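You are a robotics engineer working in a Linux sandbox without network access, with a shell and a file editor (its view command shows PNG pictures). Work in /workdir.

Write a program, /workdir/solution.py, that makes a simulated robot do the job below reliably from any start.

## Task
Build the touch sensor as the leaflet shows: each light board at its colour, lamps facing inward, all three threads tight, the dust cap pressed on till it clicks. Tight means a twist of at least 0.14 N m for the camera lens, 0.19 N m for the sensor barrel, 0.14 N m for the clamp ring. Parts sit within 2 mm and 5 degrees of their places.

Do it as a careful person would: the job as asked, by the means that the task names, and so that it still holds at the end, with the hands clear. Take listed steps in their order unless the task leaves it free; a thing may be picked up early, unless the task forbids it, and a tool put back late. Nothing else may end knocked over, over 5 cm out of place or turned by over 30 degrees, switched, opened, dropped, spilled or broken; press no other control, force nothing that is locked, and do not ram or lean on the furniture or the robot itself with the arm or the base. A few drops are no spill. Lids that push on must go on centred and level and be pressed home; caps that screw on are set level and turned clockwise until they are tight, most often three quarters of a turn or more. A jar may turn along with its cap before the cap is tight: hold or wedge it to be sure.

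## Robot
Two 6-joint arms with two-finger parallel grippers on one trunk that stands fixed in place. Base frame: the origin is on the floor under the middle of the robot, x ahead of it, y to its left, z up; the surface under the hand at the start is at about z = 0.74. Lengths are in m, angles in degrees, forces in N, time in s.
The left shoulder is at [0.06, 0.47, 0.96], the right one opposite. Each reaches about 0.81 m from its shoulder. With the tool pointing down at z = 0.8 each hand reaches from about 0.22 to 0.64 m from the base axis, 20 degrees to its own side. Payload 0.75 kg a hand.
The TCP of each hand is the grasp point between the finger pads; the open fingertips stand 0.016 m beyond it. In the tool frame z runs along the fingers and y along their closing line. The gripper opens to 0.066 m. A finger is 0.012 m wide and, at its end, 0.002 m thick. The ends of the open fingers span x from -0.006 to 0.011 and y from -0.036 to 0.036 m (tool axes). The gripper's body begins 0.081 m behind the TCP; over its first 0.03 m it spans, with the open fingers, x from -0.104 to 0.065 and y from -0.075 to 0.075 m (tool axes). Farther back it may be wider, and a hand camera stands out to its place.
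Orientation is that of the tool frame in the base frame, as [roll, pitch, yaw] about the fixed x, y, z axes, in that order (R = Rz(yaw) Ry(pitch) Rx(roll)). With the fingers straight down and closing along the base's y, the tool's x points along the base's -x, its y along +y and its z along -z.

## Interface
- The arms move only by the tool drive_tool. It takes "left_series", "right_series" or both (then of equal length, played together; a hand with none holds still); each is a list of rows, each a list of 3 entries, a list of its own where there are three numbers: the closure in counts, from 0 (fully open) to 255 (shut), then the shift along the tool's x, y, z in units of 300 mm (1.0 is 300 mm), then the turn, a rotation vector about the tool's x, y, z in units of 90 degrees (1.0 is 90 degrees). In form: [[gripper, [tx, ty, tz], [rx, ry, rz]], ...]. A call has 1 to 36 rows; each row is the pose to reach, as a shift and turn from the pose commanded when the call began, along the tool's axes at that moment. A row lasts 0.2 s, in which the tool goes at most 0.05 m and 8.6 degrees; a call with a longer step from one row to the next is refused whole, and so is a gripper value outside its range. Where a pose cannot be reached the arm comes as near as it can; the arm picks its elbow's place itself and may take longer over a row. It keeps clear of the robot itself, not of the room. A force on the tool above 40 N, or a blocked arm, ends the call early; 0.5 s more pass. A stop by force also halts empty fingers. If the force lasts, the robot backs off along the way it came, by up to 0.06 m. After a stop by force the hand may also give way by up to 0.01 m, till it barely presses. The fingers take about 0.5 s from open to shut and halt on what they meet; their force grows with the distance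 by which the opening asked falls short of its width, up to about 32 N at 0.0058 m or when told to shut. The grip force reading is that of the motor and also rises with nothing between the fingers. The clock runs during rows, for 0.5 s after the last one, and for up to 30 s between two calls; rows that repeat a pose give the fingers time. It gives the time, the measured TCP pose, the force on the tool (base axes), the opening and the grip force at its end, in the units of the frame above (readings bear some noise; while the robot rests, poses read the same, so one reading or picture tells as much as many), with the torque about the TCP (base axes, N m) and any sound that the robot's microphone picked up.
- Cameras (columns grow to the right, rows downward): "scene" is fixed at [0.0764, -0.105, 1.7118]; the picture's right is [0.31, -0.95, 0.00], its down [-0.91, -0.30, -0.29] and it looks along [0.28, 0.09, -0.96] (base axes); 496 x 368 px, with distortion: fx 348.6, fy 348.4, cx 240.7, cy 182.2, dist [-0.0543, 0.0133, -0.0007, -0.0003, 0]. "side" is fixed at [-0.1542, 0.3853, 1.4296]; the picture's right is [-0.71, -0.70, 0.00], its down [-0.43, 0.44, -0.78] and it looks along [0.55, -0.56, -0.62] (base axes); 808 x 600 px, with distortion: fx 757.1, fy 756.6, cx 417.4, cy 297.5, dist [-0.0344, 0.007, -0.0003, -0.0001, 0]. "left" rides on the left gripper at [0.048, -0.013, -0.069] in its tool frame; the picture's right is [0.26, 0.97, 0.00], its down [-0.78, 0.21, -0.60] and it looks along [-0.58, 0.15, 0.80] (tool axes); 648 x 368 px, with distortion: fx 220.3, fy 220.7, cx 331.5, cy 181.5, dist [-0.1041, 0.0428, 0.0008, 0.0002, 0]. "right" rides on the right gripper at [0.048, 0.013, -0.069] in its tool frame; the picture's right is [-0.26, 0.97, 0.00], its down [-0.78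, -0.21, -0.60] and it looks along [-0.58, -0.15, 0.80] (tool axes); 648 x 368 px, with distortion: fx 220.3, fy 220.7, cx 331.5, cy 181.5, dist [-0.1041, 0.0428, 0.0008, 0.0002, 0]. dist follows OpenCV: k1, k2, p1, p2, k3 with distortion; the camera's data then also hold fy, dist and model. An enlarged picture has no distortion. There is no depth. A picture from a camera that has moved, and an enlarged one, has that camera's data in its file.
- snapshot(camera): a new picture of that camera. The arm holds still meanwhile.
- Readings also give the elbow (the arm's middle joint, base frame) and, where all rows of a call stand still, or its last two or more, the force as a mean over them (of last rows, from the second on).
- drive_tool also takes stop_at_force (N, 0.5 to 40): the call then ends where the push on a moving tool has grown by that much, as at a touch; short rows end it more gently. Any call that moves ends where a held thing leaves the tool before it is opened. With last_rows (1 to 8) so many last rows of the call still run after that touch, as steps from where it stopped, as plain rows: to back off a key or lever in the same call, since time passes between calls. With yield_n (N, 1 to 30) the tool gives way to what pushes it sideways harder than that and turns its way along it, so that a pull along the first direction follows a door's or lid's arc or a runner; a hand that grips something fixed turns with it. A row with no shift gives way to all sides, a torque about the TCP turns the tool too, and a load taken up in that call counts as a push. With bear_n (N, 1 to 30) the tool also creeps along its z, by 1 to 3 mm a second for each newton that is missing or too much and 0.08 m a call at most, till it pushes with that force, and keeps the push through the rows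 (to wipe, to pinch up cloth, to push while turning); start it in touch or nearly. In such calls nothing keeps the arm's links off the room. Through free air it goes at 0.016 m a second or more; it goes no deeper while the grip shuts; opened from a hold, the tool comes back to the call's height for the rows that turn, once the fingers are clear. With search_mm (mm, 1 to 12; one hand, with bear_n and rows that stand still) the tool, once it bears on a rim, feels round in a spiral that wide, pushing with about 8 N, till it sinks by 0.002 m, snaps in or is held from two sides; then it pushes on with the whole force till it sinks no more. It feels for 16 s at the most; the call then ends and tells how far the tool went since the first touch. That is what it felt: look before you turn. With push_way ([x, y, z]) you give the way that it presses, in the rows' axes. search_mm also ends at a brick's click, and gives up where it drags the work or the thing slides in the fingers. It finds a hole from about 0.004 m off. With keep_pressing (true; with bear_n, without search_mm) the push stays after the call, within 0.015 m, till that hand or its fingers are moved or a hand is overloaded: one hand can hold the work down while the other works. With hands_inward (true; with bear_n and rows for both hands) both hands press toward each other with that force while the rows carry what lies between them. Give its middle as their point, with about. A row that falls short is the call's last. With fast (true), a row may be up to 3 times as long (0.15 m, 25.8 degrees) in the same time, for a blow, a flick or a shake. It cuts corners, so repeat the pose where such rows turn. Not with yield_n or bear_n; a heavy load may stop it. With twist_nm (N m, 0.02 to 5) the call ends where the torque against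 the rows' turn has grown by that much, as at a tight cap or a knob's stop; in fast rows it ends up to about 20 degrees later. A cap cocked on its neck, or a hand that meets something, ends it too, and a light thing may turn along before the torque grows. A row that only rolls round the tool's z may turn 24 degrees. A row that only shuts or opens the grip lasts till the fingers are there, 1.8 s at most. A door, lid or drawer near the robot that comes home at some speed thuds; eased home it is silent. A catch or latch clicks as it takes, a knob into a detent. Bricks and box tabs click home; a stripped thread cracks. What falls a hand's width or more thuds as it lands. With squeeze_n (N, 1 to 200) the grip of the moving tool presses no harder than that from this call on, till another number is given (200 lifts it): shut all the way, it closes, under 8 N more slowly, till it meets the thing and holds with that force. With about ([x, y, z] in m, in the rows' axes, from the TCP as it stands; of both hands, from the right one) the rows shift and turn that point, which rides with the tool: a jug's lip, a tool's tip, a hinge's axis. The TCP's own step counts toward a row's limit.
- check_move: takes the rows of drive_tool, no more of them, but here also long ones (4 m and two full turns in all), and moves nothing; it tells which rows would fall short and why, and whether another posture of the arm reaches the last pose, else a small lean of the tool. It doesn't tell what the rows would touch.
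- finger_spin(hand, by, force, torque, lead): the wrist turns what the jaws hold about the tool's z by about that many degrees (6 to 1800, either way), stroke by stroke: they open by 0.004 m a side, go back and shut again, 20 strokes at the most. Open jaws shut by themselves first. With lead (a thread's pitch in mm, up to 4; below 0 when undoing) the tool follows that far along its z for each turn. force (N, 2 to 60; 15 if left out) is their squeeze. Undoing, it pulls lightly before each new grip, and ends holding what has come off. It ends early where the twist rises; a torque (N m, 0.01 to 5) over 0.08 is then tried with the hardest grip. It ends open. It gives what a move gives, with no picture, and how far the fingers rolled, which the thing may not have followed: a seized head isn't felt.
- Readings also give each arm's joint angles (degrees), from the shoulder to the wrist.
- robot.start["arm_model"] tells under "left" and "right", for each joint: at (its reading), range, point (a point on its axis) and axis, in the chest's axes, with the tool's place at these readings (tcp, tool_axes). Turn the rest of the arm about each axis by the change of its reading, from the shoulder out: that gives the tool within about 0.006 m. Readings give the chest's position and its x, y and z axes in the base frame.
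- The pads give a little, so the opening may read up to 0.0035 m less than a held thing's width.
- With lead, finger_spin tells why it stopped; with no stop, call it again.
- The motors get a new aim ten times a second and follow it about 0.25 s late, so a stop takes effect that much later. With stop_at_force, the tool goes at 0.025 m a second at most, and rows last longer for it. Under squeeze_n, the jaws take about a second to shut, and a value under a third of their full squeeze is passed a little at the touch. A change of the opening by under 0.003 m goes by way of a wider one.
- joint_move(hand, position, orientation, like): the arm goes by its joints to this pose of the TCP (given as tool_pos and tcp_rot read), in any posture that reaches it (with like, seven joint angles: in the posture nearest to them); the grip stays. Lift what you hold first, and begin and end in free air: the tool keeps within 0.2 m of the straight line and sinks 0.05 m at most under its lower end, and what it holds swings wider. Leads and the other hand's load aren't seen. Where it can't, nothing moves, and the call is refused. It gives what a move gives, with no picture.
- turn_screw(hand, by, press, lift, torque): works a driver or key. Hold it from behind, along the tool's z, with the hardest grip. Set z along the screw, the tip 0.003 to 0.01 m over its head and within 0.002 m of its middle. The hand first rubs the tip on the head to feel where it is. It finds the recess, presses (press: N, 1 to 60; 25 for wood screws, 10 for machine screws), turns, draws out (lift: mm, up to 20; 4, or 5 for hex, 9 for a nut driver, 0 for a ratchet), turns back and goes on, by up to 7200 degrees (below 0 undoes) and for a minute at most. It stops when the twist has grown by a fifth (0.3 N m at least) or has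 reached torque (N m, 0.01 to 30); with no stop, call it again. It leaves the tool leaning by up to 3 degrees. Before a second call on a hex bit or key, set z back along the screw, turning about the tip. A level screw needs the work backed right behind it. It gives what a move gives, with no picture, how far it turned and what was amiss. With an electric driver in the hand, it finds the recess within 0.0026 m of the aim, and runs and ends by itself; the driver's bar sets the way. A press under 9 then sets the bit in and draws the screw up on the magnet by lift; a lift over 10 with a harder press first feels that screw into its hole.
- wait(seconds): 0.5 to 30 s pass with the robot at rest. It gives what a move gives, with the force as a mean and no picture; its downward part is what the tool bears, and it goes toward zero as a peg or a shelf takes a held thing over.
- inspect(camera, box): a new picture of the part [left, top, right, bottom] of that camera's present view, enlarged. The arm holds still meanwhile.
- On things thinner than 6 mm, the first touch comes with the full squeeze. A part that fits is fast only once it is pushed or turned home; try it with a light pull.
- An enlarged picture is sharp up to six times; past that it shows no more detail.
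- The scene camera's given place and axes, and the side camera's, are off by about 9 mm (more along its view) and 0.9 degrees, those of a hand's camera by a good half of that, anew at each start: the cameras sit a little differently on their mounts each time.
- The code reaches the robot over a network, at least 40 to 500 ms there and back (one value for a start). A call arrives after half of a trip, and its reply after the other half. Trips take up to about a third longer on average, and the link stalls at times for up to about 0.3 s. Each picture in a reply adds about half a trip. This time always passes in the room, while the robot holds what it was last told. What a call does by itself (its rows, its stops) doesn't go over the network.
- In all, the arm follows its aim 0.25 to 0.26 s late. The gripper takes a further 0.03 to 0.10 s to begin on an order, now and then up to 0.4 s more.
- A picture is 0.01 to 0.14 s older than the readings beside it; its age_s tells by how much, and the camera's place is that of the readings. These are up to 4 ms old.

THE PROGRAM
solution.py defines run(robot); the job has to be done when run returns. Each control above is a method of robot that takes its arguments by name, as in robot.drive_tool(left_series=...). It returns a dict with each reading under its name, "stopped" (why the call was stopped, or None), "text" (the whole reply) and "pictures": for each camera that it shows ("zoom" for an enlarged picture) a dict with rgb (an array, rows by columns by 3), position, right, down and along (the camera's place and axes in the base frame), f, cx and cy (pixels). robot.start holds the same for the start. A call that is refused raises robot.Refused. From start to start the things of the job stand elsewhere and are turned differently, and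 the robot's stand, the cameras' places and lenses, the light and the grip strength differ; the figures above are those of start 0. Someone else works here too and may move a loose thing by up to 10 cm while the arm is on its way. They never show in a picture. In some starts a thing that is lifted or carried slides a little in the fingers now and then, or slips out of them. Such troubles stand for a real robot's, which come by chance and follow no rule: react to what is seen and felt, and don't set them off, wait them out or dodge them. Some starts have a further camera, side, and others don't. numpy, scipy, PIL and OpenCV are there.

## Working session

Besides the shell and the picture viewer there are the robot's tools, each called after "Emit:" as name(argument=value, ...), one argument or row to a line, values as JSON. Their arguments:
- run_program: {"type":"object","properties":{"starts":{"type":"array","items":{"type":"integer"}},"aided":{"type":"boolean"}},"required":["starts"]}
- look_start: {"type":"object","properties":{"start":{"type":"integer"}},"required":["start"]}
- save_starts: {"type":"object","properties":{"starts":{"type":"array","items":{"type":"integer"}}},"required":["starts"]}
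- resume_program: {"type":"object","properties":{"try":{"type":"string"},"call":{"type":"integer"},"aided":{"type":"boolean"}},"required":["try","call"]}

Start 0 reads:
t: 0.0
left_tool_pos: [0.3262, 0.1389, 1.025]
left_tcp_rot: [179.4, -0.4, 180.0]
left_wrist_force: [0.4, -0.5, 0.2]
left_ft_torque: [0.0, 0.01, -0.01]
left_grip_width: 0.066
left_gripper_force: 0.0
left_joint angles: [51.2, 13.4, 0.0, 79.1, 0.0, 88.2, 51.1]
left_elbow: [0.1402, 0.371, 1.2379]
right_tool_pos: [0.3959, -0.1336, 0.9569]
right_tcp_rot: [-179.5, -0.5, -179.9]
right_wrist_force: [1.1, 0.4, 0.7]
right_ft_torque: [-0.06, 0.01, 0.01]
right_grip_width: 0.066
right_gripper_force: 0.0
right_joint angles: [45.0, 25.3, 0.0, 74.1, 0.0, 81.4, 44.9]
right_elbow: [0.1889, -0.3409, 1.206]
chest position: [-0.0, 0.0, 0.96]
chest axes: [[1.0, 0.0, 0.0], [0.0, 1.0, 0.0], [0.0, 0.0, 1.0]]
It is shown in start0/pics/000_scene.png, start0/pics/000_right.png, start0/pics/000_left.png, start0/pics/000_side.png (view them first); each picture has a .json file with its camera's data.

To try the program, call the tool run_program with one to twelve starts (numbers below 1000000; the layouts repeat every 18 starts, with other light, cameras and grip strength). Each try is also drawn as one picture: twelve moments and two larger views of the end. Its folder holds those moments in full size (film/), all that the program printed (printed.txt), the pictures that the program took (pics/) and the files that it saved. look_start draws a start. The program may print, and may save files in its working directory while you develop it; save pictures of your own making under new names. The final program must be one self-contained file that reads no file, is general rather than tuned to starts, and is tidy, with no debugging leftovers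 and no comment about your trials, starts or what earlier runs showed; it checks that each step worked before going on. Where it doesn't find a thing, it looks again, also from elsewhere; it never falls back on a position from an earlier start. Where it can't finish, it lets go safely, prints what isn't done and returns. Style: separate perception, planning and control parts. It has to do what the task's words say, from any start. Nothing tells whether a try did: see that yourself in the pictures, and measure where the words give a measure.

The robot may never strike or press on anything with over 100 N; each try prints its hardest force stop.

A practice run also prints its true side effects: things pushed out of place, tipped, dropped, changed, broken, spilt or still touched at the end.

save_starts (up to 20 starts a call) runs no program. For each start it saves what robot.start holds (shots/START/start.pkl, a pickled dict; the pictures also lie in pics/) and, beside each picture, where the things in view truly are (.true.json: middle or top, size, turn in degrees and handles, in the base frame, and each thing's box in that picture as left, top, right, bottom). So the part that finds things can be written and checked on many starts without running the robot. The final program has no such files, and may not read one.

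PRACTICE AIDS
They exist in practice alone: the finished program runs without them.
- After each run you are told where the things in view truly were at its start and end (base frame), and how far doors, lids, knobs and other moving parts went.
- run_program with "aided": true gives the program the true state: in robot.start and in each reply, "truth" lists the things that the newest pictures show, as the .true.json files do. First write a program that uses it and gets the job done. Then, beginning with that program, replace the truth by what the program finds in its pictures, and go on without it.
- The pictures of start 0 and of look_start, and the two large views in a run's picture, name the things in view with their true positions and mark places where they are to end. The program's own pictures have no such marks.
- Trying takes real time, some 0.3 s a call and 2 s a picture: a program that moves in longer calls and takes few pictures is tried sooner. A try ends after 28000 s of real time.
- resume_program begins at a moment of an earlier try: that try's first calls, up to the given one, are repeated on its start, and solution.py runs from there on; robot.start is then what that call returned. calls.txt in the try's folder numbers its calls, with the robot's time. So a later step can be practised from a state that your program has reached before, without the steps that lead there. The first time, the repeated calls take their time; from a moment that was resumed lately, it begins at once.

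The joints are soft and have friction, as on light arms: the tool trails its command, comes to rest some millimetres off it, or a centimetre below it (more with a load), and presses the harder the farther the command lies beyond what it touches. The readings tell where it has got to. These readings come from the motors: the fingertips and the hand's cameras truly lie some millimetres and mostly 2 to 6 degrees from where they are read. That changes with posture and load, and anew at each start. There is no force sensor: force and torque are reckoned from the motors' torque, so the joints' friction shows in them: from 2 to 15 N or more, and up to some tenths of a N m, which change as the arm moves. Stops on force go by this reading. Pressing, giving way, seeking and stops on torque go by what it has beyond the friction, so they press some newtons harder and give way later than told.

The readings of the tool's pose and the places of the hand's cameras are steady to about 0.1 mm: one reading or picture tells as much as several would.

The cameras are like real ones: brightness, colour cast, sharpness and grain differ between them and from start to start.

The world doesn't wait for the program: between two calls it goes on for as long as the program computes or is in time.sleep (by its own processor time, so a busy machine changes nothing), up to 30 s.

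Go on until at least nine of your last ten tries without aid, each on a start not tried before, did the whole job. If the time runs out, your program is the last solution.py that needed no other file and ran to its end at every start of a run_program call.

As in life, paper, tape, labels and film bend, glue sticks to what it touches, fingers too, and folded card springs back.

```bash
cd /workdir; ls -laR . | head -50; nproc; free -g; python3 -c "import numpy, scipy, cv2, PIL, sys; print(sys.version, numpy.__version__, scipy.__version__, cv2.__version__, PIL.__version__)"
```

```text
.:
total 16
drwxr-xr-x  4 agent agent 4096 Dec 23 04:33 .
drwxr-xr-x 22 root  root  4096 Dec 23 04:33 ..
drwxr-xr-x  2 agent agent 4096 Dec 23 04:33 pics
drwxr-xr-x  3 agent agent 4096 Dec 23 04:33 start0

./pics:
total 8
drwxr-xr-x 2 agent agent 4096 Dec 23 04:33 .
drwxr-xr-x 4 agent agent 4096 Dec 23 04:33 ..

./start0:
total 12
drwxr-xr-x 3 agent agent 4096 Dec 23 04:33 .
drwxr-xr-x 4 agent agent 4096 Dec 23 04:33 ..
drwxr-xr-x 2 agent agent 4096 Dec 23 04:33 pics

./start0/pics:
total 1616
drwxr-xr-x 2 agent agent   4096 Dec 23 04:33 .
drwxr-xr-x 3 agent agent   4096 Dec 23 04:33 ..
-rw-r--r-- 1 agent agent    275 Jan  1  1970 000_left.json
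-rw-r--r-- 1 agent agent 362015 Jan  1  1970 000_left.png
-rw-r--r-- 1 agent agent    278 Jan  1  1970 000_right.json
-rw-r--r-- 1 agent agent 323540 Jan  1  1970 000_right.png
-rw-r--r-- 1 agent agent    276 Jan  1  1970 000_scene.json
-rw-r--r-- 1 agent agent 276891 Jan  1  1970 000_scene.png
-rw-r--r-- 1 agent agent    277 Jan  1  1970 000_side.json
-rw-r--r-- 1 agent agent 659696 Jan  1  1970 000_side.png
2
               total        used        free      shared  buff/cache   available
Mem:               3           0           3           0           0           3
Swap:              0           0           0
3.13.15 (main, Aug  5 2026, 12:25:43) [GCC 15.3.0] 2.3.5 1.16.1 4.12.0 12.3.0
```

View /workdir/start0/pics/000_scene.png

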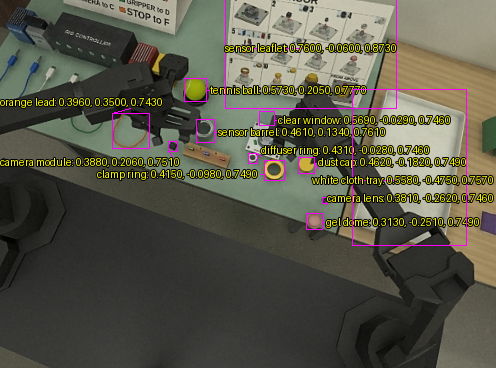

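View /workdir/start0/pics/000_side.png

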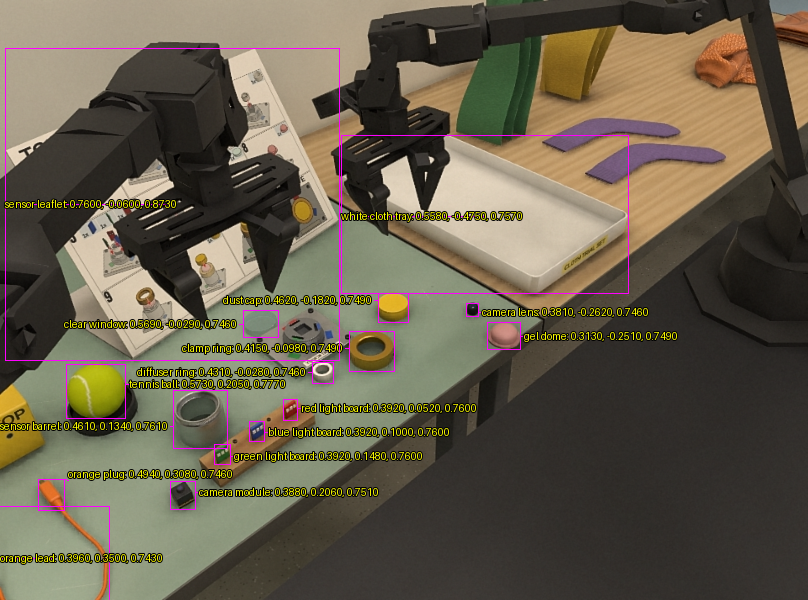

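View /workdir/start0/pics/000_left.png

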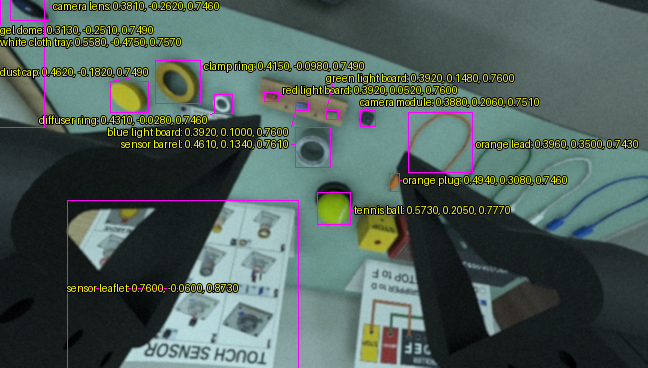

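View /workdir/start0/pics/000_right.png

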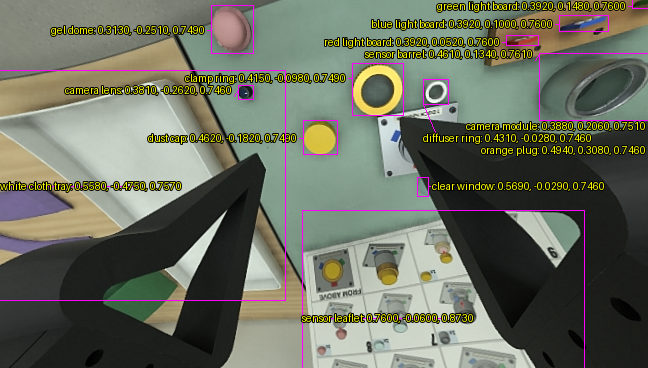

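Emit:
save_starts(
  starts=[0,1,2,3,4,5,6,7,8,9,10,11,12,13,14,15,16,17],
)

```text
shots/0: start.pkl, pics/000_scene.true.json, pics/000_right.true.json, pics/000_left.true.json, pics/000_side.true.json
shots/1: start.pkl, pics/000_scene.true.json, pics/000_right.true.json, pics/000_left.true.json, pics/000_side.true.json
shots/2: start.pkl, pics/000_scene.true.json, pics/000_right.true.json, pics/000_left.true.json, pics/000_side.true.json
shots/3: start.pkl, pics/000_scene.true.json, pics/000_right.true.json, pics/000_left.true.json, pics/000_side.true.json
shots/4: start.pkl, pics/000_scene.true.json, pics/000_right.true.json, pics/000_left.true.json, pics/000_side.true.json
shots/5: start.pkl, pics/000_scene.true.json, pics/000_right.true.json, pics/000_left.true.json, pics/000_side.true.json
shots/6: start.pkl, pics/000_scene.true.json, pics/000_right.true.json, pics/000_left.true.json, pics/000_side.true.json
shots/7: start.pkl, pics/000_scene.true.json, pics/000_right.true.json, pics/000_left.true.json, pics/000_side.true.json
shots/8: start.pkl, pics/000_scene.true.json, pics/000_right.true.json, pics/000_left.true.json, pics/000_side.true.json
shots/9: start.pkl, pics/000_scene.true.json, pics/000_right.true.json, pics/000_left.true.json, pics/000_side.true.json
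shots/10: start.pkl, pics/000_scene.true.json, pics/000_right.true.json, pics/000_left.true.json, pics/000_side.true.json
shots/11: start.pkl, pics/000_scene.true.json, pics/000_right.true.json, pics/000_left.true.json, pics/000_side.true.json
shots/12: start.pkl, pics/000_scene.true.json, pics/000_right.true.json, pics/000_left.true.json, pics/000_side.true.json
shots/13: start.pkl, pics/000_scene.true.json, pics/000_right.true.json, pics/000_left.true.json, pics/000_side.true.json
shots/14: start.pkl, pics/000_scene.true.json, pics/000_right.true.json, pics/000_left.true.json, pics/000_side.true.json
shots/15: start.pkl, pics/000_scene.true.json, pics/000_right.true.json, pics/000_left.true.json, pics/000_side.true.json
shots/16: start.pkl, pics/000_scene.true.json, pics/000_right.true.json, pics/000_left.true.json, pics/000_side.true.json
shots/17: start.pkl, pics/000_scene.true.json, pics/000_right.true.json, pics/000_left.true.json, pics/000_side.true.json
```

```bash
cd /workdir; for f in start0/pics/*.json; do echo $f; cat $f; echo; done
```

```text
start0/pics/000_left.json
{"position": [0.2783, 0.1261, 1.0946], "right": [-0.2564, 0.9664, 0.0133], "down": [0.7805, 0.1989, 0.5925], "along": [0.5701, 0.1622, -0.8054], "f": 220.3, "cx": 331.5, "cy": 181.5, "fy": 220.7, "dist": [-0.1041, 0.0428, 0.0008, 0.0002, 0], "model": "radial", "age_s": 0.08}
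start0/pics/000_right.json
{"position": [0.3478, -0.1198, 1.0267], "right": [0.2537, 0.9672, -0.0098], "down": [0.7818, -0.1992, 0.591], "along": [0.5696, -0.1576, -0.8066], "f": 220.3, "cx": 331.5, "cy": 181.5, "fy": 220.7, "dist": [-0.1041, 0.0428, 0.0008, 0.0002, 0], "model": "radial", "age_s": 0.098}
start0/pics/000_scene.json
{"position": [0.0764, -0.105, 1.7118], "right": [0.3107, -0.9505, 0.0], "down": [-0.9098, -0.2973, -0.2897], "along": [0.2754, 0.09, -0.9571], "f": 348.6, "cx": 240.7, "cy": 182.2, "fy": 348.4, "dist": [-0.0543, 0.0133, -0.0007, -0.0003, 0], "model": "radial", "age_s": 0.082}
start0/pics/000_side.json
{"position": [-0.1542, 0.3853, 1.4296], "right": [-0.7147, -0.6994, 0.0], "down": [-0.4336, 0.4432, -0.7846], "along": [0.5487, -0.5608, -0.62], "f": 757.1, "cx": 417.4, "cy": 297.5, "fy": 756.6, "dist": [-0.0344, 0.007, -0.0003, -0.0001, 0], "model": "radial", "age_s": 0.079}
```

```bash
cd /workdir; ls shots/0 shots/0/pics; cat shots/0/pics/000_side.true.json; echo; python3 -c "
import pickle
s=pickle.load(open('shots/0/start.pkl','rb'))
for k,v in s.items():
    if k=='pictures':
        for c,p in v.items():
            print(c,{a:(b.shape if hasattr(b,'shape') and b.ndim>1 else b) for a,b in p.items()})
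    else: print(k,':',v)
"
```

```text
shots/0:
pics
start.pkl

shots/0/pics:
000_left.json
000_left.png
000_left.true.json
000_right.json
000_right.png
000_right.true.json
000_scene.json
000_scene.png
000_scene.true.json
000_side.json
000_side.png
000_side.true.json
{"time_s": 0.0, "things": [{"name": "camera module", "centre": [0.388, 0.206, 0.751], "size": [0.018, 0.018, 0.022], "yaw": 84.0, "tilt": 0, "foot_top_z": [0.74, 0.762], "box": [170, 481, 195, 509]}, {"name": "diffuser ring", "centre": [0.431, -0.028, 0.746], "size": [0.026, 0.026, 0.012], "yaw": 125.0, "tilt": 0, "foot_top_z": [0.74, 0.752], "box": [312, 362, 333, 383]}, {"name": "red light board", "centre": [0.392, 0.052, 0.76], "size": [0.016, 0.004, 0.029], "yaw": -90.0, "tilt": 0, "foot_top_z": [0.746, 0.775], "box": [283, 399, 297, 420]}, {"name": "green light board", "centre": [0.392, 0.148, 0.76], "size": [0.016, 0.004, 0.029], "yaw": -90.0, "tilt": 0, "foot_top_z": [0.746, 0.775], "box": [214, 444, 230, 464]}, {"name": "blue light board", "centre": [0.392, 0.1, 0.76], "size": [0.016, 0.004, 0.029], "yaw": -90.0, "tilt": 0, "foot_top_z": [0.746, 0.775], "box": [249, 421, 264, 441]}, {"name": "clear window", "centre": [0.569, -0.029, 0.746], "size": [0.046, 0.046, 0.012], "yaw": 2.0, "tilt": 0, "foot_top_z": [0.74, 0.752], "box": [243, 310, 278, 337]}, {"name": "gel dome", "centre": [0.313, -0.251, 0.749], "size": [0.045, 0.045, 0.019], "yaw": 27.0, "tilt": 0, "foot_top_z": [0.74, 0.759], "box": [487, 322, 520, 349]}, {"name": "camera lens", "centre": [0.381, -0.262, 0.746], "size": [0.016, 0.016, 0.012], "yaw": -161.0, "tilt": 0, "foot_top_z": [0.74, 0.752], "box": [466, 303, 478, 316]}, {"name": "sensor barrel", "centre": [0.461, 0.134, 0.761], "size": [0.057, 0.057, 0.042], "yaw": 140.0, "tilt": 0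, "foot_top_z": [0.74, 0.782], "box": [173, 390, 227, 448]}, {"name": "clamp ring", "centre": [0.415, -0.098, 0.749], "size": [0.059, 0.059, 0.018], "yaw": -83.0, "tilt": 0, "foot_top_z": [0.74, 0.758], "box": [349, 331, 394, 371]}, {"name": "dust cap", "centre": [0.462, -0.182, 0.749], "size": [0.044, 0.044, 0.018], "yaw": 97.0, "tilt": 0, "foot_top_z": [0.74, 0.757], "box": [378, 293, 408, 322]}, {"name": "tennis ball", "centre": [0.573, 0.205, 0.777], "size": [0.066, 0.066, 0.066], "yaw": -90.0, "tilt": 0, "foot_top_z": [0.744, 0.81], "box": [66, 364, 125, 418]}, {"name": "orange lead", "centre": [0.396, 0.35, 0.743], "corners": [[0.353, 0.387, 0.742], [0.348, 0.322, 0.742], [0.47, 0.308, 0.746], [0.47, 0.392, 0.746]], "top_z": 0.746, "box": [-3, 506, 109, 611]}, {"name": "orange plug", "centre": [0.494, 0.308, 0.746], "size": [0.013, 0.013, 0.052], "yaw": -90.0, "tilt": 90, "foot_top_z": [0.74, 0.753], "box": [38, 479, 64, 510]}, {"name": "sensor leaflet", "centre": [0.76, -0.06, 0.873], "size": [0.42, 0.193, 0.265], "yaw": -81.0, "tilt": 0, "foot_top_z": [0.74, 1.005], "box": [5, 48, 339, 360]}, {"name": "white cloth tray", "centre": [0.558, -0.475, 0.757], "size": [0.25, 0.44, 0.035], "yaw": -90.0, "tilt": 0, "foot_top_z": [0.74, 0.775], "box": [341, 135, 628, 293]}]}
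stopped : None
text : t: 0.0
left_tool_pos: [0.3262, 0.1389, 1.025]
left_tcp_rot: [179.4, -0.4, 180.0]
left_wrist_force: [0.4, -0.5, 0.2]
left_ft_torque: [0.0, 0.01, -0.01]
left_grip_width: 0.066
left_gripper_force: 0.0
left_joint angles: [51.2, 13.4, 0.0, 79.1, 0.0, 88.2, 51.1]
left_elbow: [0.1402, 0.371, 1.2379]
right_tool_pos: [0.3959, -0.1336, 0.9569]
right_tcp_rot: [-179.5, -0.5, -179.9]
right_wrist_force: [1.1, 0.4, 0.7]
right_ft_torque: [-0.06, 0.01, 0.01]
right_grip_width: 0.066
right_gripper_force: 0.0
right_joint angles: [45.0, 25.3, 0.0, 74.1, 0.0, 81.4, 44.9]
right_elbow: [0.1889, -0.3409, 1.206]
chest position: [-0.0, 0.0, 0.96]
chest axes: [[1.0, 0.0, 0.0], [0.0, 1.0, 0.0], [0.0, 0.0, 1.0]]
t : 0.0
left_tool_pos : [0.3262, 0.1389, 1.025]
left_tcp_rot : [179.4, -0.4, 180.0]
left_wrist_force : [0.4, -0.5, 0.2]
left_ft_torque : [0.0, 0.01, -0.01]
left_grip_width : 0.066
left_gripper_force : 0.0
left_joint angles : [51.2, 13.4, 0.0, 79.1, 0.0, 88.2, 51.1]
left_elbow : [0.1402, 0.371, 1.2379]
right_tool_pos : [0.3959, -0.1336, 0.9569]
right_tcp_rot : [-179.5, -0.5, -179.9]
right_wrist_force : [1.1, 0.4, 0.7]
right_ft_torque : [-0.06, 0.01, 0.01]
right_grip_width : 0.066
right_gripper_force : 0.0
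right_joint angles : [45.0, 25.3, 0.0, 74.1, 0.0, 81.4, 44.9]
right_elbow : [0.1889, -0.3409, 1.206]
chest position : [-0.0, 0.0, 0.96]
chest axes : [[1.0, 0.0, 0.0], [0.0, 1.0, 0.0], [0.0, 0.0, 1.0]]
scene {'position': array([ 0.0764, -0.105 ,  1.7118]), 'right': array([ 0.3107, -0.9505,  0.    ]), 'down': array([-0.9098, -0.2973, -0.2897]), 'along': array([ 0.2754,  0.09  , -0.9571]), 'f': 348.6, 'cx': 240.7, 'cy': 182.2, 'fy': 348.4, 'dist': array([-0.0543,  0.0133, -0.0007, -0.0003,  0.    ]), 'model': 'radial', 'age_s': 0.082, 'rgb': (368, 496, 3)}
right {'position': array([ 0.3478, -0.1198,  1.0267]), 'right': array([ 0.2537,  0.9672, -0.0098]), 'down': array([ 0.7818, -0.1992,  0.591 ]), 'along': array([ 0.5696, -0.1576, -0.8066]), 'f': 220.3, 'cx': 331.5, 'cy': 181.5, 'fy': 220.7, 'dist': array([-0.1041,  0.0428,  0.0008,  0.0002,  0.    ]), 'model': 'radial', 'age_s': 0.098, 'rgb': (368, 648, 3)}
left {'position': array([0.2783, 0.1261, 1.0946]), 'right': array([-0.2564,  0.9664,  0.0133]), 'down': array([0.7805, 0.1989, 0.5925]), 'along': array([ 0.5701,  0.1622, -0.8054]), 'f': 220.3, 'cx': 331.5, 'cy': 181.5, 'fy': 220.7, 'dist': array([-0.1041,  0.0428,  0.0008,  0.0002,  0.    ]), 'model': 'radial', 'age_s': 0.08, 'rgb': (368, 648, 3)}
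side {'position': array([-0.1542,  0.3853,  1.4296]), 'right': array([-0.7147, -0.6994,  0.    ]), 'down': array([-0.4336,  0.4432, -0.7846]), 'along': array([ 0.5487, -0.5608, -0.62  ]), 'f': 757.1, 'cx': 417.4, 'cy': 297.5, 'fy': 756.6, 'dist': array([-0.0344,  0.007 , -0.0003, -0.0001,  0.    ]), 'model': 'radial', 'age_s': 0.079, 'rgb': (600, 808, 3)}
arm_model : {'left': {'at': [51.2, 13.43, 0.0, 79.1, 0.01, 88.22, 51.14], 'range': [[-175.0, 175.0], [-104.0, 70.0], [0.0, 0.0], [2.0, 178.0], [-175.0, 175.0], [-105.0, 126.0], [-175.0, 175.0]], 'point': [[0.06, 0.47, -0.048], [0.06, 0.47, 0.0], [0.06, 0.47, 0.0], [0.1399, 0.3706, 0.278], [0.2652, 0.2149, 0.2691], [0.3278, 0.137, 0.2647], [0.3269, 0.1381, 0.16]], 'axis': [[0.0, 0.0, -1.0], [0.7793, 0.6267, 0.0], [0.0, 0.0, 0.0], [0.7793, 0.6267, 0.0], [-0.6261, 0.7785, 0.0441], [0.7793, 0.6267, -0.0002], [0.0084, -0.01, 0.9999]], 'slides': [False, False, False, False, False, False, False], 'tcp': [0.3262, 0.139, 0.065], 'tool_axes': [[-1.0, 0.0001, 0.0076], [0.0001, 1.0, 0.01], [-0.0076, 0.01, -0.9999]]}, 'right': {'at': [45.04, 25.33, 0.0, 74.08, 0.02, 81.35, 44.89], 'range': [[-175.0, 175.0], [-104.0, 70.0], [0.0, 0.0], [2.0, 178.0], [-175.0, 175.0], [-105.0, 126.0], [-175.0, 175.0]], 'point': [[0.06, -0.47, -0.0481], [0.06, -0.47, 0.0], [0.06, -0.47, 0.0], [0.1887, -0.3411, 0.2457], [0.3281, -0.2015, 0.213], [0.3979, -0.1317, 0.1966], [0.3968, -0.1326, 0.0919]], 'axis': [[0.0, 0.0, 1.0], [-0.7076, 0.7066, 0.0], [0.0, 0.0, 0.0], [-0.7076, 0.7066, 0.0], [0.6971, 0.6981, -0.1634], [-0.7076, 0.7066, 0.0004], [-0.0096, -0.0091, -0.9999]], 'slides': [False, False, False, False, False, False, False], 'tcp': [0.396, -0.1335, -0.0031], 'tool_axes': [[-1.0, -0.0018, 0.0088], [-0.0019, 1.0, -0.0091], [-0.0088, -0.0091, -0.9999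]]}}
```

```bash
cd /workdir; cat > /tmp/lay.py <<'E'
import json,glob,pickle
import numpy as np
for s in range(18):
    th={}
    for f in glob.glob(f'shots/{s}/pics/*.true.json'):
        for t in json.load(open(f))['things']:
            th[t['name']]=t
    st=pickle.load(open(f'shots/{s}/start.pkl','rb'))
    print('=====',s,[c for c in ('scene','side','left','right') if c in st], st['left_tool_pos'],st['right_tool_pos'], st['chest position'], st['scene']['position'], st['scene']['f'], st['scene']['rgb'].shape, st['left']['f'], st['left']['rgb'].shape)
    for n,t in sorted(th.items()):
        print('  ',n,t['centre'],t.get('size'),t.get('yaw'),t.get('tilt'))
E
python3 /tmp/lay.py
```

```text
Traceback (most recent call last):
  File "/tmp/lay.py", line 9, in <module>
    print('=====',s,[c for c in ('scene','side','left','right') if c in st], st['left_tool_pos'],st['right_tool_pos'], st['chest position'], st['scene']['position'], st['scene']['f'], st['scene']['rgb'].shape, st['left']['f'], st['left']['rgb'].shape)
                                                                                                                                             ~~^^^^^^^^^
KeyError: 'scene'
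```

```bash
cd /workdir; mkdir -p v; python3 -c "
import pickle,cv2,numpy as np
ims=[]
for s in range(18):
    st=pickle.load(open(f'shots/{s}/start.pkl','rb'))
    im=st['scene']['rgb'][:,:,::-1].copy()
    im=cv2.resize(im,(496,368))
    cv2.putText(im,str(s),(10,350),0,1,(0,255,255),2)
    ims.append(im)
cv2.imwrite('v/scenes_a.png',np.vstack([np.hstack(ims[i*3:i*3+3]) for i in range(3)]))
cv2.imwrite('v/scenes_b.png',np.vstack([np.hstack(ims[9+i*3:9+i*3+3]) for i in range(3)]))
"
```

```text
Traceback (most recent call last):
  File "<string>", line 6, in <module>
    im=st['scene']['rgb'][:,:,::-1].copy()
       ~~^^^^^^^^^
KeyError: 'scene'
```

```bash
cd /workdir; sed -i "s/if c in st\]/if c in st['pictures']]/; s/st\['scene'\]/st['pictures']['scene']/g; s/st\['left'\]/st['pictures']['left']/g" /tmp/lay.py; python3 /tmp/lay.py | grep -v -e lead -e plug -e tray;  python3 -c "
import pickle,cv2,numpy as np
ims=[]
for s in range(18):
    st=pickle.load(open(f'shots/{s}/start.pkl','rb'))
    im=st['pictures']['scene']['rgb'][:,:,::-1].copy()
    im=cv2.resize(im,(496,368))
    cv2.putText(im,str(s),(10,350),0,1,(0,255,255),2)
    ims.append(im)
cv2.imwrite('v/scenes_a.png',np.vstack([np.hstack(ims[i*3:i*3+3]) for i in range(3)]))
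cv2.imwrite('v/scenes_b.png',np.vstack([np.hstack(ims[9+i*3:9+i*3+3]) for i in range(3)]))
"
```

```text
===== 0 ['scene', 'side', 'left', 'right'] [0.3262, 0.1389, 1.025] [0.3959, -0.1336, 0.9569] [-0.0, 0.0, 0.96] [ 0.0764 -0.105   1.7118] 348.6 (368, 496, 3) 220.3 (368, 648, 3)
   blue light board [0.392, 0.1, 0.76] [0.016, 0.004, 0.029] -90.0 0
   camera lens [0.381, -0.262, 0.746] [0.016, 0.016, 0.012] -161.0 0
   camera module [0.388, 0.206, 0.751] [0.018, 0.018, 0.022] 84.0 0
   clamp ring [0.415, -0.098, 0.749] [0.059, 0.059, 0.018] -83.0 0
   clear window [0.569, -0.029, 0.746] [0.046, 0.046, 0.012] 2.0 0
   diffuser ring [0.431, -0.028, 0.746] [0.026, 0.026, 0.012] 125.0 0
   dust cap [0.462, -0.182, 0.749] [0.044, 0.044, 0.018] 97.0 0
   gel dome [0.313, -0.251, 0.749] [0.045, 0.045, 0.019] 27.0 0
   green light board [0.392, 0.148, 0.76] [0.016, 0.004, 0.029] -90.0 0
   red light board [0.392, 0.052, 0.76] [0.016, 0.004, 0.029] -90.0 0
   sensor barrel [0.461, 0.134, 0.761] [0.057, 0.057, 0.042] 140.0 0
   sensor leaflet [0.76, -0.06, 0.873] [0.42, 0.193, 0.265] -81.0 0
   tennis ball [0.573, 0.205, 0.777] [0.066, 0.066, 0.066] -90.0 0
===== 1 ['scene', 'side', 'left', 'right'] [0.2885, 0.0306, 1.0361] [0.3562, -0.2187, 1.0155] [0.0001, -0.0001, 0.9599] [ 0.5155 -0.1698  1.6765] 383.8 (368, 496, 3) 220.3 (368, 648, 3)
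   blue light board [0.342, 0.05, 0.76] [0.016, 0.004, 0.029] -90.0 0
   camera lens [0.342, -0.34, 0.746] [0.016, 0.016, 0.012] 59.0 0
   camera module [0.559, -0.191, 0.751] [0.018, 0.018, 0.022] 113.0 0
   clamp ring [0.367, -0.19, 0.749] [0.059, 0.059, 0.018] -82.0 0
   clear window [0.365, -0.06, 0.746] [0.046, 0.046, 0.012] 83.0 0
   diffuser ring [0.38, 0.116, 0.746] [0.026, 0.026, 0.012] -96.0 0
   dust cap [0.519, -0.117, 0.749] [0.044, 0.044, 0.018] 176.0 0
   gel dome [0.499, -0.298, 0.749] [0.045, 0.045, 0.019] -117.0 0
   green light board [0.342, 0.098, 0.76] [0.016, 0.004, 0.029] -90.0 0
   red light board [0.342, 0.002, 0.76] [0.016, 0.004, 0.029] -90.0 0
   sensor barrel [0.458, -0.012, 0.761] [0.057, 0.057, 0.042] 161.0 0
   sensor leaflet [0.707, -0.078, 0.873] [0.42, 0.193, 0.265] -87.0 0
   tennis ball [0.523, 0.155, 0.777] [0.066, 0.066, 0.066] -90.0 0
===== 2 ['scene', 'side', 'left', 'right'] [0.3205, 0.1517, 1.0484] [0.2759, -0.0893, 1.0588] [-0.0001, -0.0001, 0.96] [ 0.6944 -0.2961  1.9992] 476.7 (368, 496, 3) 220.3 (368, 648, 3)
   blue light board [0.342, 0.15, 0.76] [0.016, 0.004, 0.029] -90.0 0
   camera lens [0.357, -0.246, 0.746] [0.016, 0.016, 0.012] 56.0 0
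   camera module [0.535, 0.13, 0.751] [0.018, 0.018, 0.022] 159.0 0
   clamp ring [0.343, -0.08, 0.749] [0.059, 0.059, 0.018] 136.0 0
   clear window [0.469, 0.089, 0.746] [0.046, 0.046, 0.012] 138.0 0
   diffuser ring [0.509, 0.004, 0.746] [0.026, 0.026, 0.012] -34.0 0
   dust cap [0.441, -0.187, 0.749] [0.044, 0.044, 0.018] 31.0 0
   gel dome [0.35, -0.166, 0.749] [0.045, 0.045, 0.019] -79.0 0
   green light board [0.342, 0.198, 0.76] [0.016, 0.004, 0.029] -90.0 0
   red light board [0.342, 0.102, 0.76] [0.016, 0.004, 0.029] -90.0 0
   sensor barrel [0.415, 0.283, 0.761] [0.057, 0.057, 0.042] 161.0 0
   tennis ball [0.523, 0.255, 0.777] [0.066, 0.066, 0.066] -90.0 0
===== 3 ['scene', 'side', 'left', 'right'] [0.3694, 0.1966, 1.0095] [0.2716, -0.1019, 1.0795] [0.0003, 0.0, 0.96] [0.1312 0.0856 1.6988] 387.1 (368, 496, 3) 220.3 (368, 648, 3)
   blue light board [0.342, 0.15, 0.76] [0.016, 0.004, 0.029] -90.0 0
   camera lens [0.283, -0.085, 0.746] [0.016, 0.016, 0.012] 77.0 0
   camera module [0.312, 0.018, 0.751] [0.018, 0.018, 0.022] -84.0 0
   clamp ring [0.304, -0.229, 0.749] [0.059, 0.059, 0.018] 3.0 0
   clear window [0.437, -0.136, 0.746] [0.046, 0.046, 0.012] -98.0 0
   diffuser ring [0.509, -0.05, 0.746] [0.026, 0.026, 0.012] -82.0 0
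   dust cap [0.445, -0.211, 0.749] [0.044, 0.044, 0.018] -176.0 0
   gel dome [0.522, -0.202, 0.749] [0.045, 0.045, 0.019] -61.0 0
   green light board [0.342, 0.198, 0.76] [0.016, 0.004, 0.029] -90.0 0
   red light board [0.342, 0.102, 0.76] [0.016, 0.004, 0.029] -90.0 0
   sensor barrel [0.456, 0.158, 0.761] [0.057, 0.057, 0.042] 99.0 0
   tennis ball [0.523, 0.255, 0.777] [0.066, 0.066, 0.066] -90.0 0
===== 4 ['scene', 'side', 'left', 'right'] [0.3241, 0.1436, 1.0461] [0.3199, -0.1517, 1.0679] [-0.0001, -0.0, 0.96] [0.3198 0.2919 1.6704] 361.1 (368, 496, 3) 220.3 (368, 648, 3)
   blue light board [0.442, 0.15, 0.76] [0.016, 0.004, 0.029] -90.0 0
   camera lens [0.549, 0.206, 0.746] [0.016, 0.016, 0.012] -63.0 0
   camera module [0.615, 0.112, 0.751] [0.018, 0.018, 0.022] 30.0 0
   clamp ring [0.523, -0.089, 0.749] [0.059, 0.059, 0.018] -50.0 0
   clear window [0.399, -0.222, 0.746] [0.046, 0.046, 0.012] 9.0 0
   diffuser ring [0.522, 0.096, 0.746] [0.026, 0.026, 0.012] -144.0 0
   dust cap [0.474, -0.2, 0.749] [0.044, 0.044, 0.018] -40.0 0
   gel dome [0.583, -0.205, 0.749] [0.045, 0.045, 0.019] -76.0 0
   green light board [0.442, 0.198, 0.76] [0.016, 0.004, 0.029] -90.0 0
   red light board [0.442, 0.102, 0.76] [0.016, 0.004, 0.029] -90.0 0
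   sensor barrel [0.372, 0.163, 0.761] [0.057, 0.057, 0.042] -130.0 0
   tennis ball [0.623, 0.255, 0.777] [0.066, 0.066, 0.066] -90.0 0
===== 5 ['scene', 'side', 'left', 'right'] [0.3384, 0.1044, 1.0103] [0.3154, -0.1605, 1.0473] [-0.0002, -0.0, 0.9599] [0.089  0.0831 1.7158] 432.3 (368, 496, 3) 220.3 (368, 648, 3)
   blue light board [0.342, 0.15, 0.76] [0.016, 0.004, 0.029] -90.0 0
   camera lens [0.505, 0.119, 0.746] [0.016, 0.016, 0.012] -81.0 0
   camera module [0.55, -0.078, 0.751] [0.018, 0.018, 0.022] -170.0 0
   clamp ring [0.315, -0.097, 0.749] [0.059, 0.059, 0.018] 52.0 0
   clear window [0.306, 0.013, 0.746] [0.046, 0.046, 0.012] -130.0 0
   diffuser ring [0.354, 0.313, 0.746] [0.026, 0.026, 0.012] -58.0 0
   dust cap [0.454, -0.116, 0.749] [0.044, 0.044, 0.018] 7.0 0
   gel dome [0.312, -0.22, 0.749] [0.045, 0.045, 0.019] 73.0 0
   green light board [0.342, 0.198, 0.76] [0.016, 0.004, 0.029] -90.0 0
   red light board [0.342, 0.102, 0.76] [0.016, 0.004, 0.029] -90.0 0
   sensor barrel [0.42, 0.087, 0.761] [0.057, 0.057, 0.042] -151.0 0
   sensor leaflet [0.683, 0.038, 0.873] [0.42, 0.193, 0.265] -87.0 0
   tennis ball [0.523, 0.255, 0.777] [0.066, 0.066, 0.066] -90.0 0
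===== 6 ['scene', 'side', 'left', 'right'] [0.3442, 0.237, 1.0496] [0.35, -0.0472, 0.9561] [0.0001, -0.0, 0.9598] [ 0.2047 -0.02    1.682 ] 379.0 (368, 496, 3) 220.3 (368, 648, 3)
   blue light board [0.442, 0.2, 0.76] [0.016, 0.004, 0.029] -90.0 0
   camera lens [0.398, 0.119, 0.746] [0.016, 0.016, 0.012] 137.0 0
   camera module [0.528, 0.352, 0.751] [0.018, 0.018, 0.022] 167.0 0
   clamp ring [0.604, -0.033, 0.749] [0.059, 0.059, 0.018] -21.0 0
   clear window [0.396, -0.051, 0.746] [0.046, 0.046, 0.012] 4.0 0
   diffuser ring [0.488, 0.285, 0.746] [0.026, 0.026, 0.012] 74.0 0
   dust cap [0.624, -0.13, 0.749] [0.044, 0.044, 0.018] 126.0 0
   gel dome [0.488, -0.143, 0.749] [0.045, 0.045, 0.019] -51.0 0
   green light board [0.442, 0.248, 0.76] [0.016, 0.004, 0.029] -90.0 0
   red light board [0.442, 0.152, 0.76] [0.016, 0.004, 0.029] -90.0 0
   sensor barrel [0.537, 0.183, 0.761] [0.057, 0.057, 0.042] -7.0 0
   tennis ball [0.623, 0.305, 0.777] [0.066, 0.066, 0.066] -90.0 0
===== 7 ['scene', 'side', 'left', 'right'] [0.3688, 0.1972, 0.9883] [0.3286, -0.1326, 1.0537] [-0.0, -0.0, 0.9599] [0.1087 0.0868 1.698 ] 438.4 (368, 496, 3) 220.3 (368, 648, 3)
   blue light board [0.342, 0.15, 0.76] [0.016, 0.004, 0.029] -90.0 0
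   camera lens [0.3, -0.075, 0.746] [0.016, 0.016, 0.012] -100.0 0
   camera module [0.289, -0.011, 0.751] [0.018, 0.018, 0.022] -9.0 0
   clamp ring [0.445, -0.158, 0.749] [0.059, 0.059, 0.018] 75.0 0
   clear window [0.509, 0.093, 0.746] [0.046, 0.046, 0.012] 138.0 0
   diffuser ring [0.392, 0.147, 0.746] [0.026, 0.026, 0.012] -115.0 0
   dust cap [0.531, -0.05, 0.749] [0.044, 0.044, 0.018] 79.0 0
   gel dome [0.377, -0.028, 0.749] [0.045, 0.045, 0.019] 64.0 0
   green light board [0.342, 0.198, 0.76] [0.016, 0.004, 0.029] -90.0 0
   red light board [0.342, 0.102, 0.76] [0.016, 0.004, 0.029] -90.0 0
   sensor barrel [0.285, -0.186, 0.761] [0.057, 0.057, 0.042] 75.0 0
   sensor leaflet [0.696, 0.092, 0.873] [0.42, 0.193, 0.265] -82.0 0
   tennis ball [0.523, 0.255, 0.777] [0.066, 0.066, 0.066] -90.0 0
===== 8 ['scene', 'side', 'left', 'right'] [0.3384, 0.104, 0.979] [0.2629, -0.1215, 1.0796] [-0.0, 0.0, 0.9601] [ 0.6678 -0.1068  1.6791] 383.1 (368, 496, 3) 220.3 (368, 648, 3)
   blue light board [0.392, 0.15, 0.76] [0.016, 0.004, 0.029] -90.0 0
   camera lens [0.474, -0.229, 0.746] [0.016, 0.016, 0.012] -177.0 0
   camera module [0.35, -0.057, 0.751] [0.018, 0.018, 0.022] 165.0 0
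   clamp ring [0.55, 0.099, 0.749] [0.059, 0.059, 0.018] -60.0 0
   clear window [0.383, 0.044, 0.746] [0.046, 0.046, 0.012] -87.0 0
   diffuser ring [0.586, -0.026, 0.746] [0.026, 0.026, 0.012] 165.0 0
   dust cap [0.521, -0.161, 0.749] [0.044, 0.044, 0.018] 170.0 0
   gel dome [0.369, -0.238, 0.749] [0.045, 0.045, 0.019] 180.0 0
   green light board [0.392, 0.198, 0.76] [0.016, 0.004, 0.029] -90.0 0
   red light board [0.392, 0.102, 0.76] [0.016, 0.004, 0.029] -90.0 0
   sensor barrel [0.406, -0.152, 0.761] [0.057, 0.057, 0.042] -76.0 0
   tennis ball [0.573, 0.255, 0.777] [0.066, 0.066, 0.066] -90.0 0
===== 9 ['scene', 'side', 'left', 'right'] [0.3327, 0.2952, 0.9902] [0.3495, -0.0566, 1.0133] [-0.0001, 0.0, 0.96] [0.5102 0.2007 1.6994] 343.9 (368, 496, 3) 220.3 (368, 648, 3)
   blue light board [0.342, 0.25, 0.76] [0.016, 0.004, 0.029] -90.0 0
   camera lens [0.378, 0.101, 0.746] [0.016, 0.016, 0.012] 98.0 0
   camera module [0.402, 0.3, 0.751] [0.018, 0.018, 0.022] 57.0 0
   clamp ring [0.484, 0.2, 0.749] [0.059, 0.059, 0.018] 76.0 0
   clear window [0.359, -0.002, 0.746] [0.046, 0.046, 0.012] -160.0 0
   diffuser ring [0.503, -0.064, 0.746] [0.026, 0.026, 0.012] 69.0 0
   dust cap [0.435, -0.092, 0.749] [0.044, 0.044, 0.018] -132.0 0
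   gel dome [0.352, -0.09, 0.749] [0.045, 0.045, 0.019] 13.0 0
   green light board [0.342, 0.298, 0.76] [0.016, 0.004, 0.029] -90.0 0
   red light board [0.342, 0.202, 0.76] [0.016, 0.004, 0.029] -90.0 0
   sensor barrel [0.315, 0.113, 0.761] [0.057, 0.057, 0.042] 177.0 0
   tennis ball [0.523, 0.355, 0.777] [0.066, 0.066, 0.066] -90.0 0
===== 10 ['scene', 'side', 'left', 'right'] [0.3513, 0.2778, 1.0238] [0.2868, -0.0414, 1.0671] [-0.0001, 0.0, 0.96] [ 0.2144 -0.0847  1.6929] 476.7 (368, 496, 3) 220.3 (368, 648, 3)
   blue light board [0.442, 0.2, 0.76] [0.016, 0.004, 0.029] -90.0 0
   camera lens [0.653, 0.165, 0.746] [0.016, 0.016, 0.012] -101.0 0
   camera module [0.569, 0.166, 0.751] [0.018, 0.018, 0.022] -42.0 0
   clamp ring [0.449, 0.03, 0.749] [0.059, 0.059, 0.018] -171.0 0
   clear window [0.389, 0.218, 0.746] [0.046, 0.046, 0.012] 24.0 0
   diffuser ring [0.558, 0.213, 0.746] [0.026, 0.026, 0.012] 165.0 0
   dust cap [0.649, -0.126, 0.749] [0.044, 0.044, 0.018] -92.0 0
   gel dome [0.5, -0.119, 0.749] [0.045, 0.045, 0.019] 177.0 0
   green light board [0.442, 0.248, 0.76] [0.016, 0.004, 0.029] -90.0 0
   red light board [0.442, 0.152, 0.76] [0.016, 0.004, 0.029] -90.0 0
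   sensor barrel [0.453, 0.338, 0.761] [0.057, 0.057, 0.042] -147.0 0
   tennis ball [0.623, 0.305, 0.777] [0.066, 0.066, 0.066] -90.0 0
===== 11 ['scene', 'side', 'left', 'right'] [0.3725, 0.2461, 1.0501] [0.2869, -0.0461, 1.0606] [-0.0002, -0.0002, 0.9599] [ 0.4229 -0.0439  1.7052] 380.2 (368, 496, 3) 220.3 (368, 648, 3)
   blue light board [0.342, 0.2, 0.76] [0.016, 0.004, 0.029] -90.0 0
   camera lens [0.564, 0.031, 0.746] [0.016, 0.016, 0.012] -127.0 0
   camera module [0.38, 0.271, 0.751] [0.018, 0.018, 0.022] -83.0 0
   clamp ring [0.421, -0.055, 0.749] [0.059, 0.059, 0.018] 165.0 0
   clear window [0.278, -0.124, 0.746] [0.046, 0.046, 0.012] 85.0 0
   diffuser ring [0.377, 0.157, 0.746] [0.026, 0.026, 0.012] 157.0 0
   dust cap [0.469, -0.167, 0.749] [0.044, 0.044, 0.018] 20.0 0
   gel dome [0.368, -0.135, 0.749] [0.045, 0.045, 0.019] 93.0 0
   green light board [0.342, 0.248, 0.76] [0.016, 0.004, 0.029] -90.0 0
   red light board [0.342, 0.152, 0.76] [0.016, 0.004, 0.029] -90.0 0
   sensor barrel [0.418, 0.337, 0.761] [0.057, 0.057, 0.042] 59.0 0
   tennis ball [0.523, 0.305, 0.777] [0.066, 0.066, 0.066] -90.0 0
===== 12 ['scene', 'side', 'left', 'right'] [0.3244, 0.1427, 0.9928] [0.267, -0.1134, 1.0664] [-0.0002, -0.0, 0.9601] [ 0.3745 -0.174   1.6911] 421.7 (368, 496, 3) 220.3 (368, 648, 3)
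   blue light board [0.342, 0.15, 0.76] [0.016, 0.004, 0.029] -90.0 0
   camera lens [0.541, -0.126, 0.746] [0.016, 0.016, 0.012] -13.0 0
   camera module [0.34, -0.23, 0.751] [0.018, 0.018, 0.022] -179.0 0
   clamp ring [0.389, -0.079, 0.749] [0.059, 0.059, 0.018] 92.0 0
   clear window [0.397, -0.186, 0.746] [0.046, 0.046, 0.012] -31.0 0
   diffuser ring [0.326, 0.006, 0.746] [0.026, 0.026, 0.012] 76.0 0
   dust cap [0.482, -0.226, 0.749] [0.044, 0.044, 0.018] 153.0 0
   gel dome [0.289, -0.168, 0.749] [0.045, 0.045, 0.019] 80.0 0
   green light board [0.342, 0.198, 0.76] [0.016, 0.004, 0.029] -90.0 0
   red light board [0.342, 0.102, 0.76] [0.016, 0.004, 0.029] -90.0 0
   sensor barrel [0.482, 0.146, 0.761] [0.057, 0.057, 0.042] 87.0 0
   sensor leaflet [0.684, -0.013, 0.873] [0.42, 0.193, 0.265] -87.0 0
   tennis ball [0.523, 0.255, 0.777] [0.066, 0.066, 0.066] -90.0 0
===== 13 ['scene', 'side', 'left', 'right'] [0.3135, 0.1646, 1.0834] [0.2816, -0.0691, 1.0448] [-0.0001, 0.0, 0.9599] [0.5568 0.2137 1.6533] 415.9 (368, 496, 3) 220.3 (368, 648, 3)
   blue light board [0.342, 0.15, 0.76] [0.016, 0.004, 0.029] -90.0 0
   camera lens [0.348, -0.183, 0.746] [0.016, 0.016, 0.012] 113.0 0
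   camera module [0.418, 0.291, 0.751] [0.018, 0.018, 0.022] 172.0 0
   clamp ring [0.369, -0.117, 0.749] [0.059, 0.059, 0.018] 113.0 0
   clear window [0.519, -0.026, 0.746] [0.046, 0.046, 0.012] -25.0 0
   diffuser ring [0.314, -0.004, 0.746] [0.026, 0.026, 0.012] -42.0 0
   dust cap [0.404, -0.198, 0.749] [0.044, 0.044, 0.018] 5.0 0
   gel dome [0.454, -0.113, 0.749] [0.045, 0.045, 0.019] 53.0 0
   green light board [0.342, 0.198, 0.76] [0.016, 0.004, 0.029] -90.0 0
   red light board [0.342, 0.102, 0.76] [0.016, 0.004, 0.029] -90.0 0
   sensor barrel [0.412, 0.181, 0.761] [0.057, 0.057, 0.042] 38.0 0
   tennis ball [0.523, 0.255, 0.777] [0.066, 0.066, 0.066] -90.0 0
===== 14 ['scene', 'side', 'left', 'right'] [0.4057, 0.2679, 0.9884] [0.336, -0.1123, 1.0474] [-0.0, 0.0, 0.96] [ 0.0784 -0.2802  1.9712] 476.7 (368, 496, 3) 220.3 (368, 648, 3)
   blue light board [0.392, 0.25, 0.76] [0.016, 0.004, 0.029] -90.0 0
   camera lens [0.463, 0.211, 0.746] [0.016, 0.016, 0.012] 133.0 0
   camera module [0.355, -0.108, 0.751] [0.018, 0.018, 0.022] -12.0 0
   clamp ring [0.523, -0.061, 0.749] [0.059, 0.059, 0.018] -59.0 0
   clear window [0.476, 0.283, 0.746] [0.046, 0.046, 0.012] -157.0 0
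   diffuser ring [0.55, 0.249, 0.746] [0.026, 0.026, 0.012] 172.0 0
   dust cap [0.568, 0.084, 0.749] [0.044, 0.044, 0.018] -65.0 0
   gel dome [0.505, -0.14, 0.749] [0.045, 0.045, 0.019] 92.0 0
   green light board [0.392, 0.298, 0.76] [0.016, 0.004, 0.029] -90.0 0
   red light board [0.392, 0.202, 0.76] [0.016, 0.004, 0.029] -90.0 0
   sensor barrel [0.562, 0.177, 0.761] [0.057, 0.057, 0.042] -6.0 0
   sensor leaflet [0.743, 0.097, 0.873] [0.42, 0.193, 0.265] -83.0 0
   tennis ball [0.573, 0.355, 0.777] [0.066, 0.066, 0.066] -90.0 0
===== 15 ['scene', 'side', 'left', 'right'] [0.3635, 0.2069, 1.0049] [0.3318, -0.1226, 0.9911] [0.0, 0.0001, 0.9601] [0.261  0.0998 1.7408] 385.7 (368, 496, 3) 220.3 (368, 648, 3)
   blue light board [0.342, 0.15, 0.76] [0.016, 0.004, 0.029] -90.0 0
   camera lens [0.331, -0.063, 0.746] [0.016, 0.016, 0.012] -42.0 0
   camera module [0.345, -0.119, 0.751] [0.018, 0.018, 0.022] 123.0 0
   clamp ring [0.393, 0.097, 0.749] [0.059, 0.059, 0.018] 174.0 0
   clear window [0.362, -0.001, 0.746] [0.046, 0.046, 0.012] 11.0 0
   diffuser ring [0.29, 0.017, 0.746] [0.026, 0.026, 0.012] -93.0 0
   dust cap [0.412, -0.096, 0.749] [0.044, 0.044, 0.018] -173.0 0
   gel dome [0.373, -0.193, 0.749] [0.045, 0.045, 0.019] 127.0 0
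   green light board [0.342, 0.198, 0.76] [0.016, 0.004, 0.029] -90.0 0
   red light board [0.342, 0.102, 0.76] [0.016, 0.004, 0.029] -90.0 0
   sensor barrel [0.342, 0.294, 0.761] [0.057, 0.057, 0.042] -47.0 0
   tennis ball [0.523, 0.255, 0.777] [0.066, 0.066, 0.066] -90.0 0
===== 16 ['scene', 'side', 'left', 'right'] [0.3487, 0.2308, 1.0606] [0.2725, -0.0998, 1.0651] [-0.0001, -0.0001, 0.96] [0.0868 0.1208 1.6636] 406.3 (368, 496, 3) 220.3 (368, 648, 3)
   blue light board [0.342, 0.15, 0.76] [0.016, 0.004, 0.029] -90.0 0
   camera lens [0.413, -0.063, 0.746] [0.016, 0.016, 0.012] 147.0 0
   camera module [0.541, -0.106, 0.751] [0.018, 0.018, 0.022] -142.0 0
   clamp ring [0.327, -0.128, 0.749] [0.059, 0.059, 0.018] 46.0 0
   clear window [0.53, -0.208, 0.746] [0.046, 0.046, 0.012] -29.0 0
   diffuser ring [0.358, 0.043, 0.746] [0.026, 0.026, 0.012] -58.0 0
   dust cap [0.434, -0.115, 0.749] [0.044, 0.044, 0.018] -176.0 0
   gel dome [0.392, 0.176, 0.749] [0.045, 0.045, 0.019] 144.0 0
   green light board [0.342, 0.198, 0.76] [0.016, 0.004, 0.029] -90.0 0
   red light board [0.342, 0.102, 0.76] [0.016, 0.004, 0.029] -90.0 0
   sensor barrel [0.461, 0.081, 0.761] [0.057, 0.057, 0.042] 11.0 0
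   tennis ball [0.523, 0.255, 0.777] [0.066, 0.066, 0.066] -90.0 0
===== 17 ['scene', 'side', 'left', 'right'] [0.3298, 0.1291, 1.0055] [0.3133, -0.1653, 1.0607] [-0.0, -0.0001, 0.9601] [-0.0023  0.0619  1.9938] 476.7 (368, 496, 3) 220.3 (368, 648, 3)
   blue light board [0.342, 0.15, 0.76] [0.016, 0.004, 0.029] -90.0 0
   camera lens [0.515, -0.112, 0.746] [0.016, 0.016, 0.012] -93.0 0
   camera module [0.42, -0.082, 0.751] [0.018, 0.018, 0.022] 21.0 0
   clamp ring [0.409, -0.208, 0.749] [0.059, 0.059, 0.018] -150.0 0
   clear window [0.306, 0.019, 0.746] [0.046, 0.046, 0.012] -156.0 0
   diffuser ring [0.442, 0.227, 0.746] [0.026, 0.026, 0.012] 12.0 0
   dust cap [0.531, -0.161, 0.749] [0.044, 0.044, 0.018] 179.0 0
   gel dome [0.318, -0.139, 0.749] [0.045, 0.045, 0.019] -44.0 0
   green light board [0.342, 0.198, 0.76] [0.016, 0.004, 0.029] -90.0 0
   red light board [0.342, 0.102, 0.76] [0.016, 0.004, 0.029] -90.0 0
   sensor barrel [0.519, 0.101, 0.761] [0.057, 0.057, 0.042] -41.0 0
   sensor leaflet [0.707, 0.051, 0.873] [0.42, 0.193, 0.265] -81.0 0
   tennis ball [0.523, 0.255, 0.777] [0.066, 0.066, 0.066] -90.0 0
```

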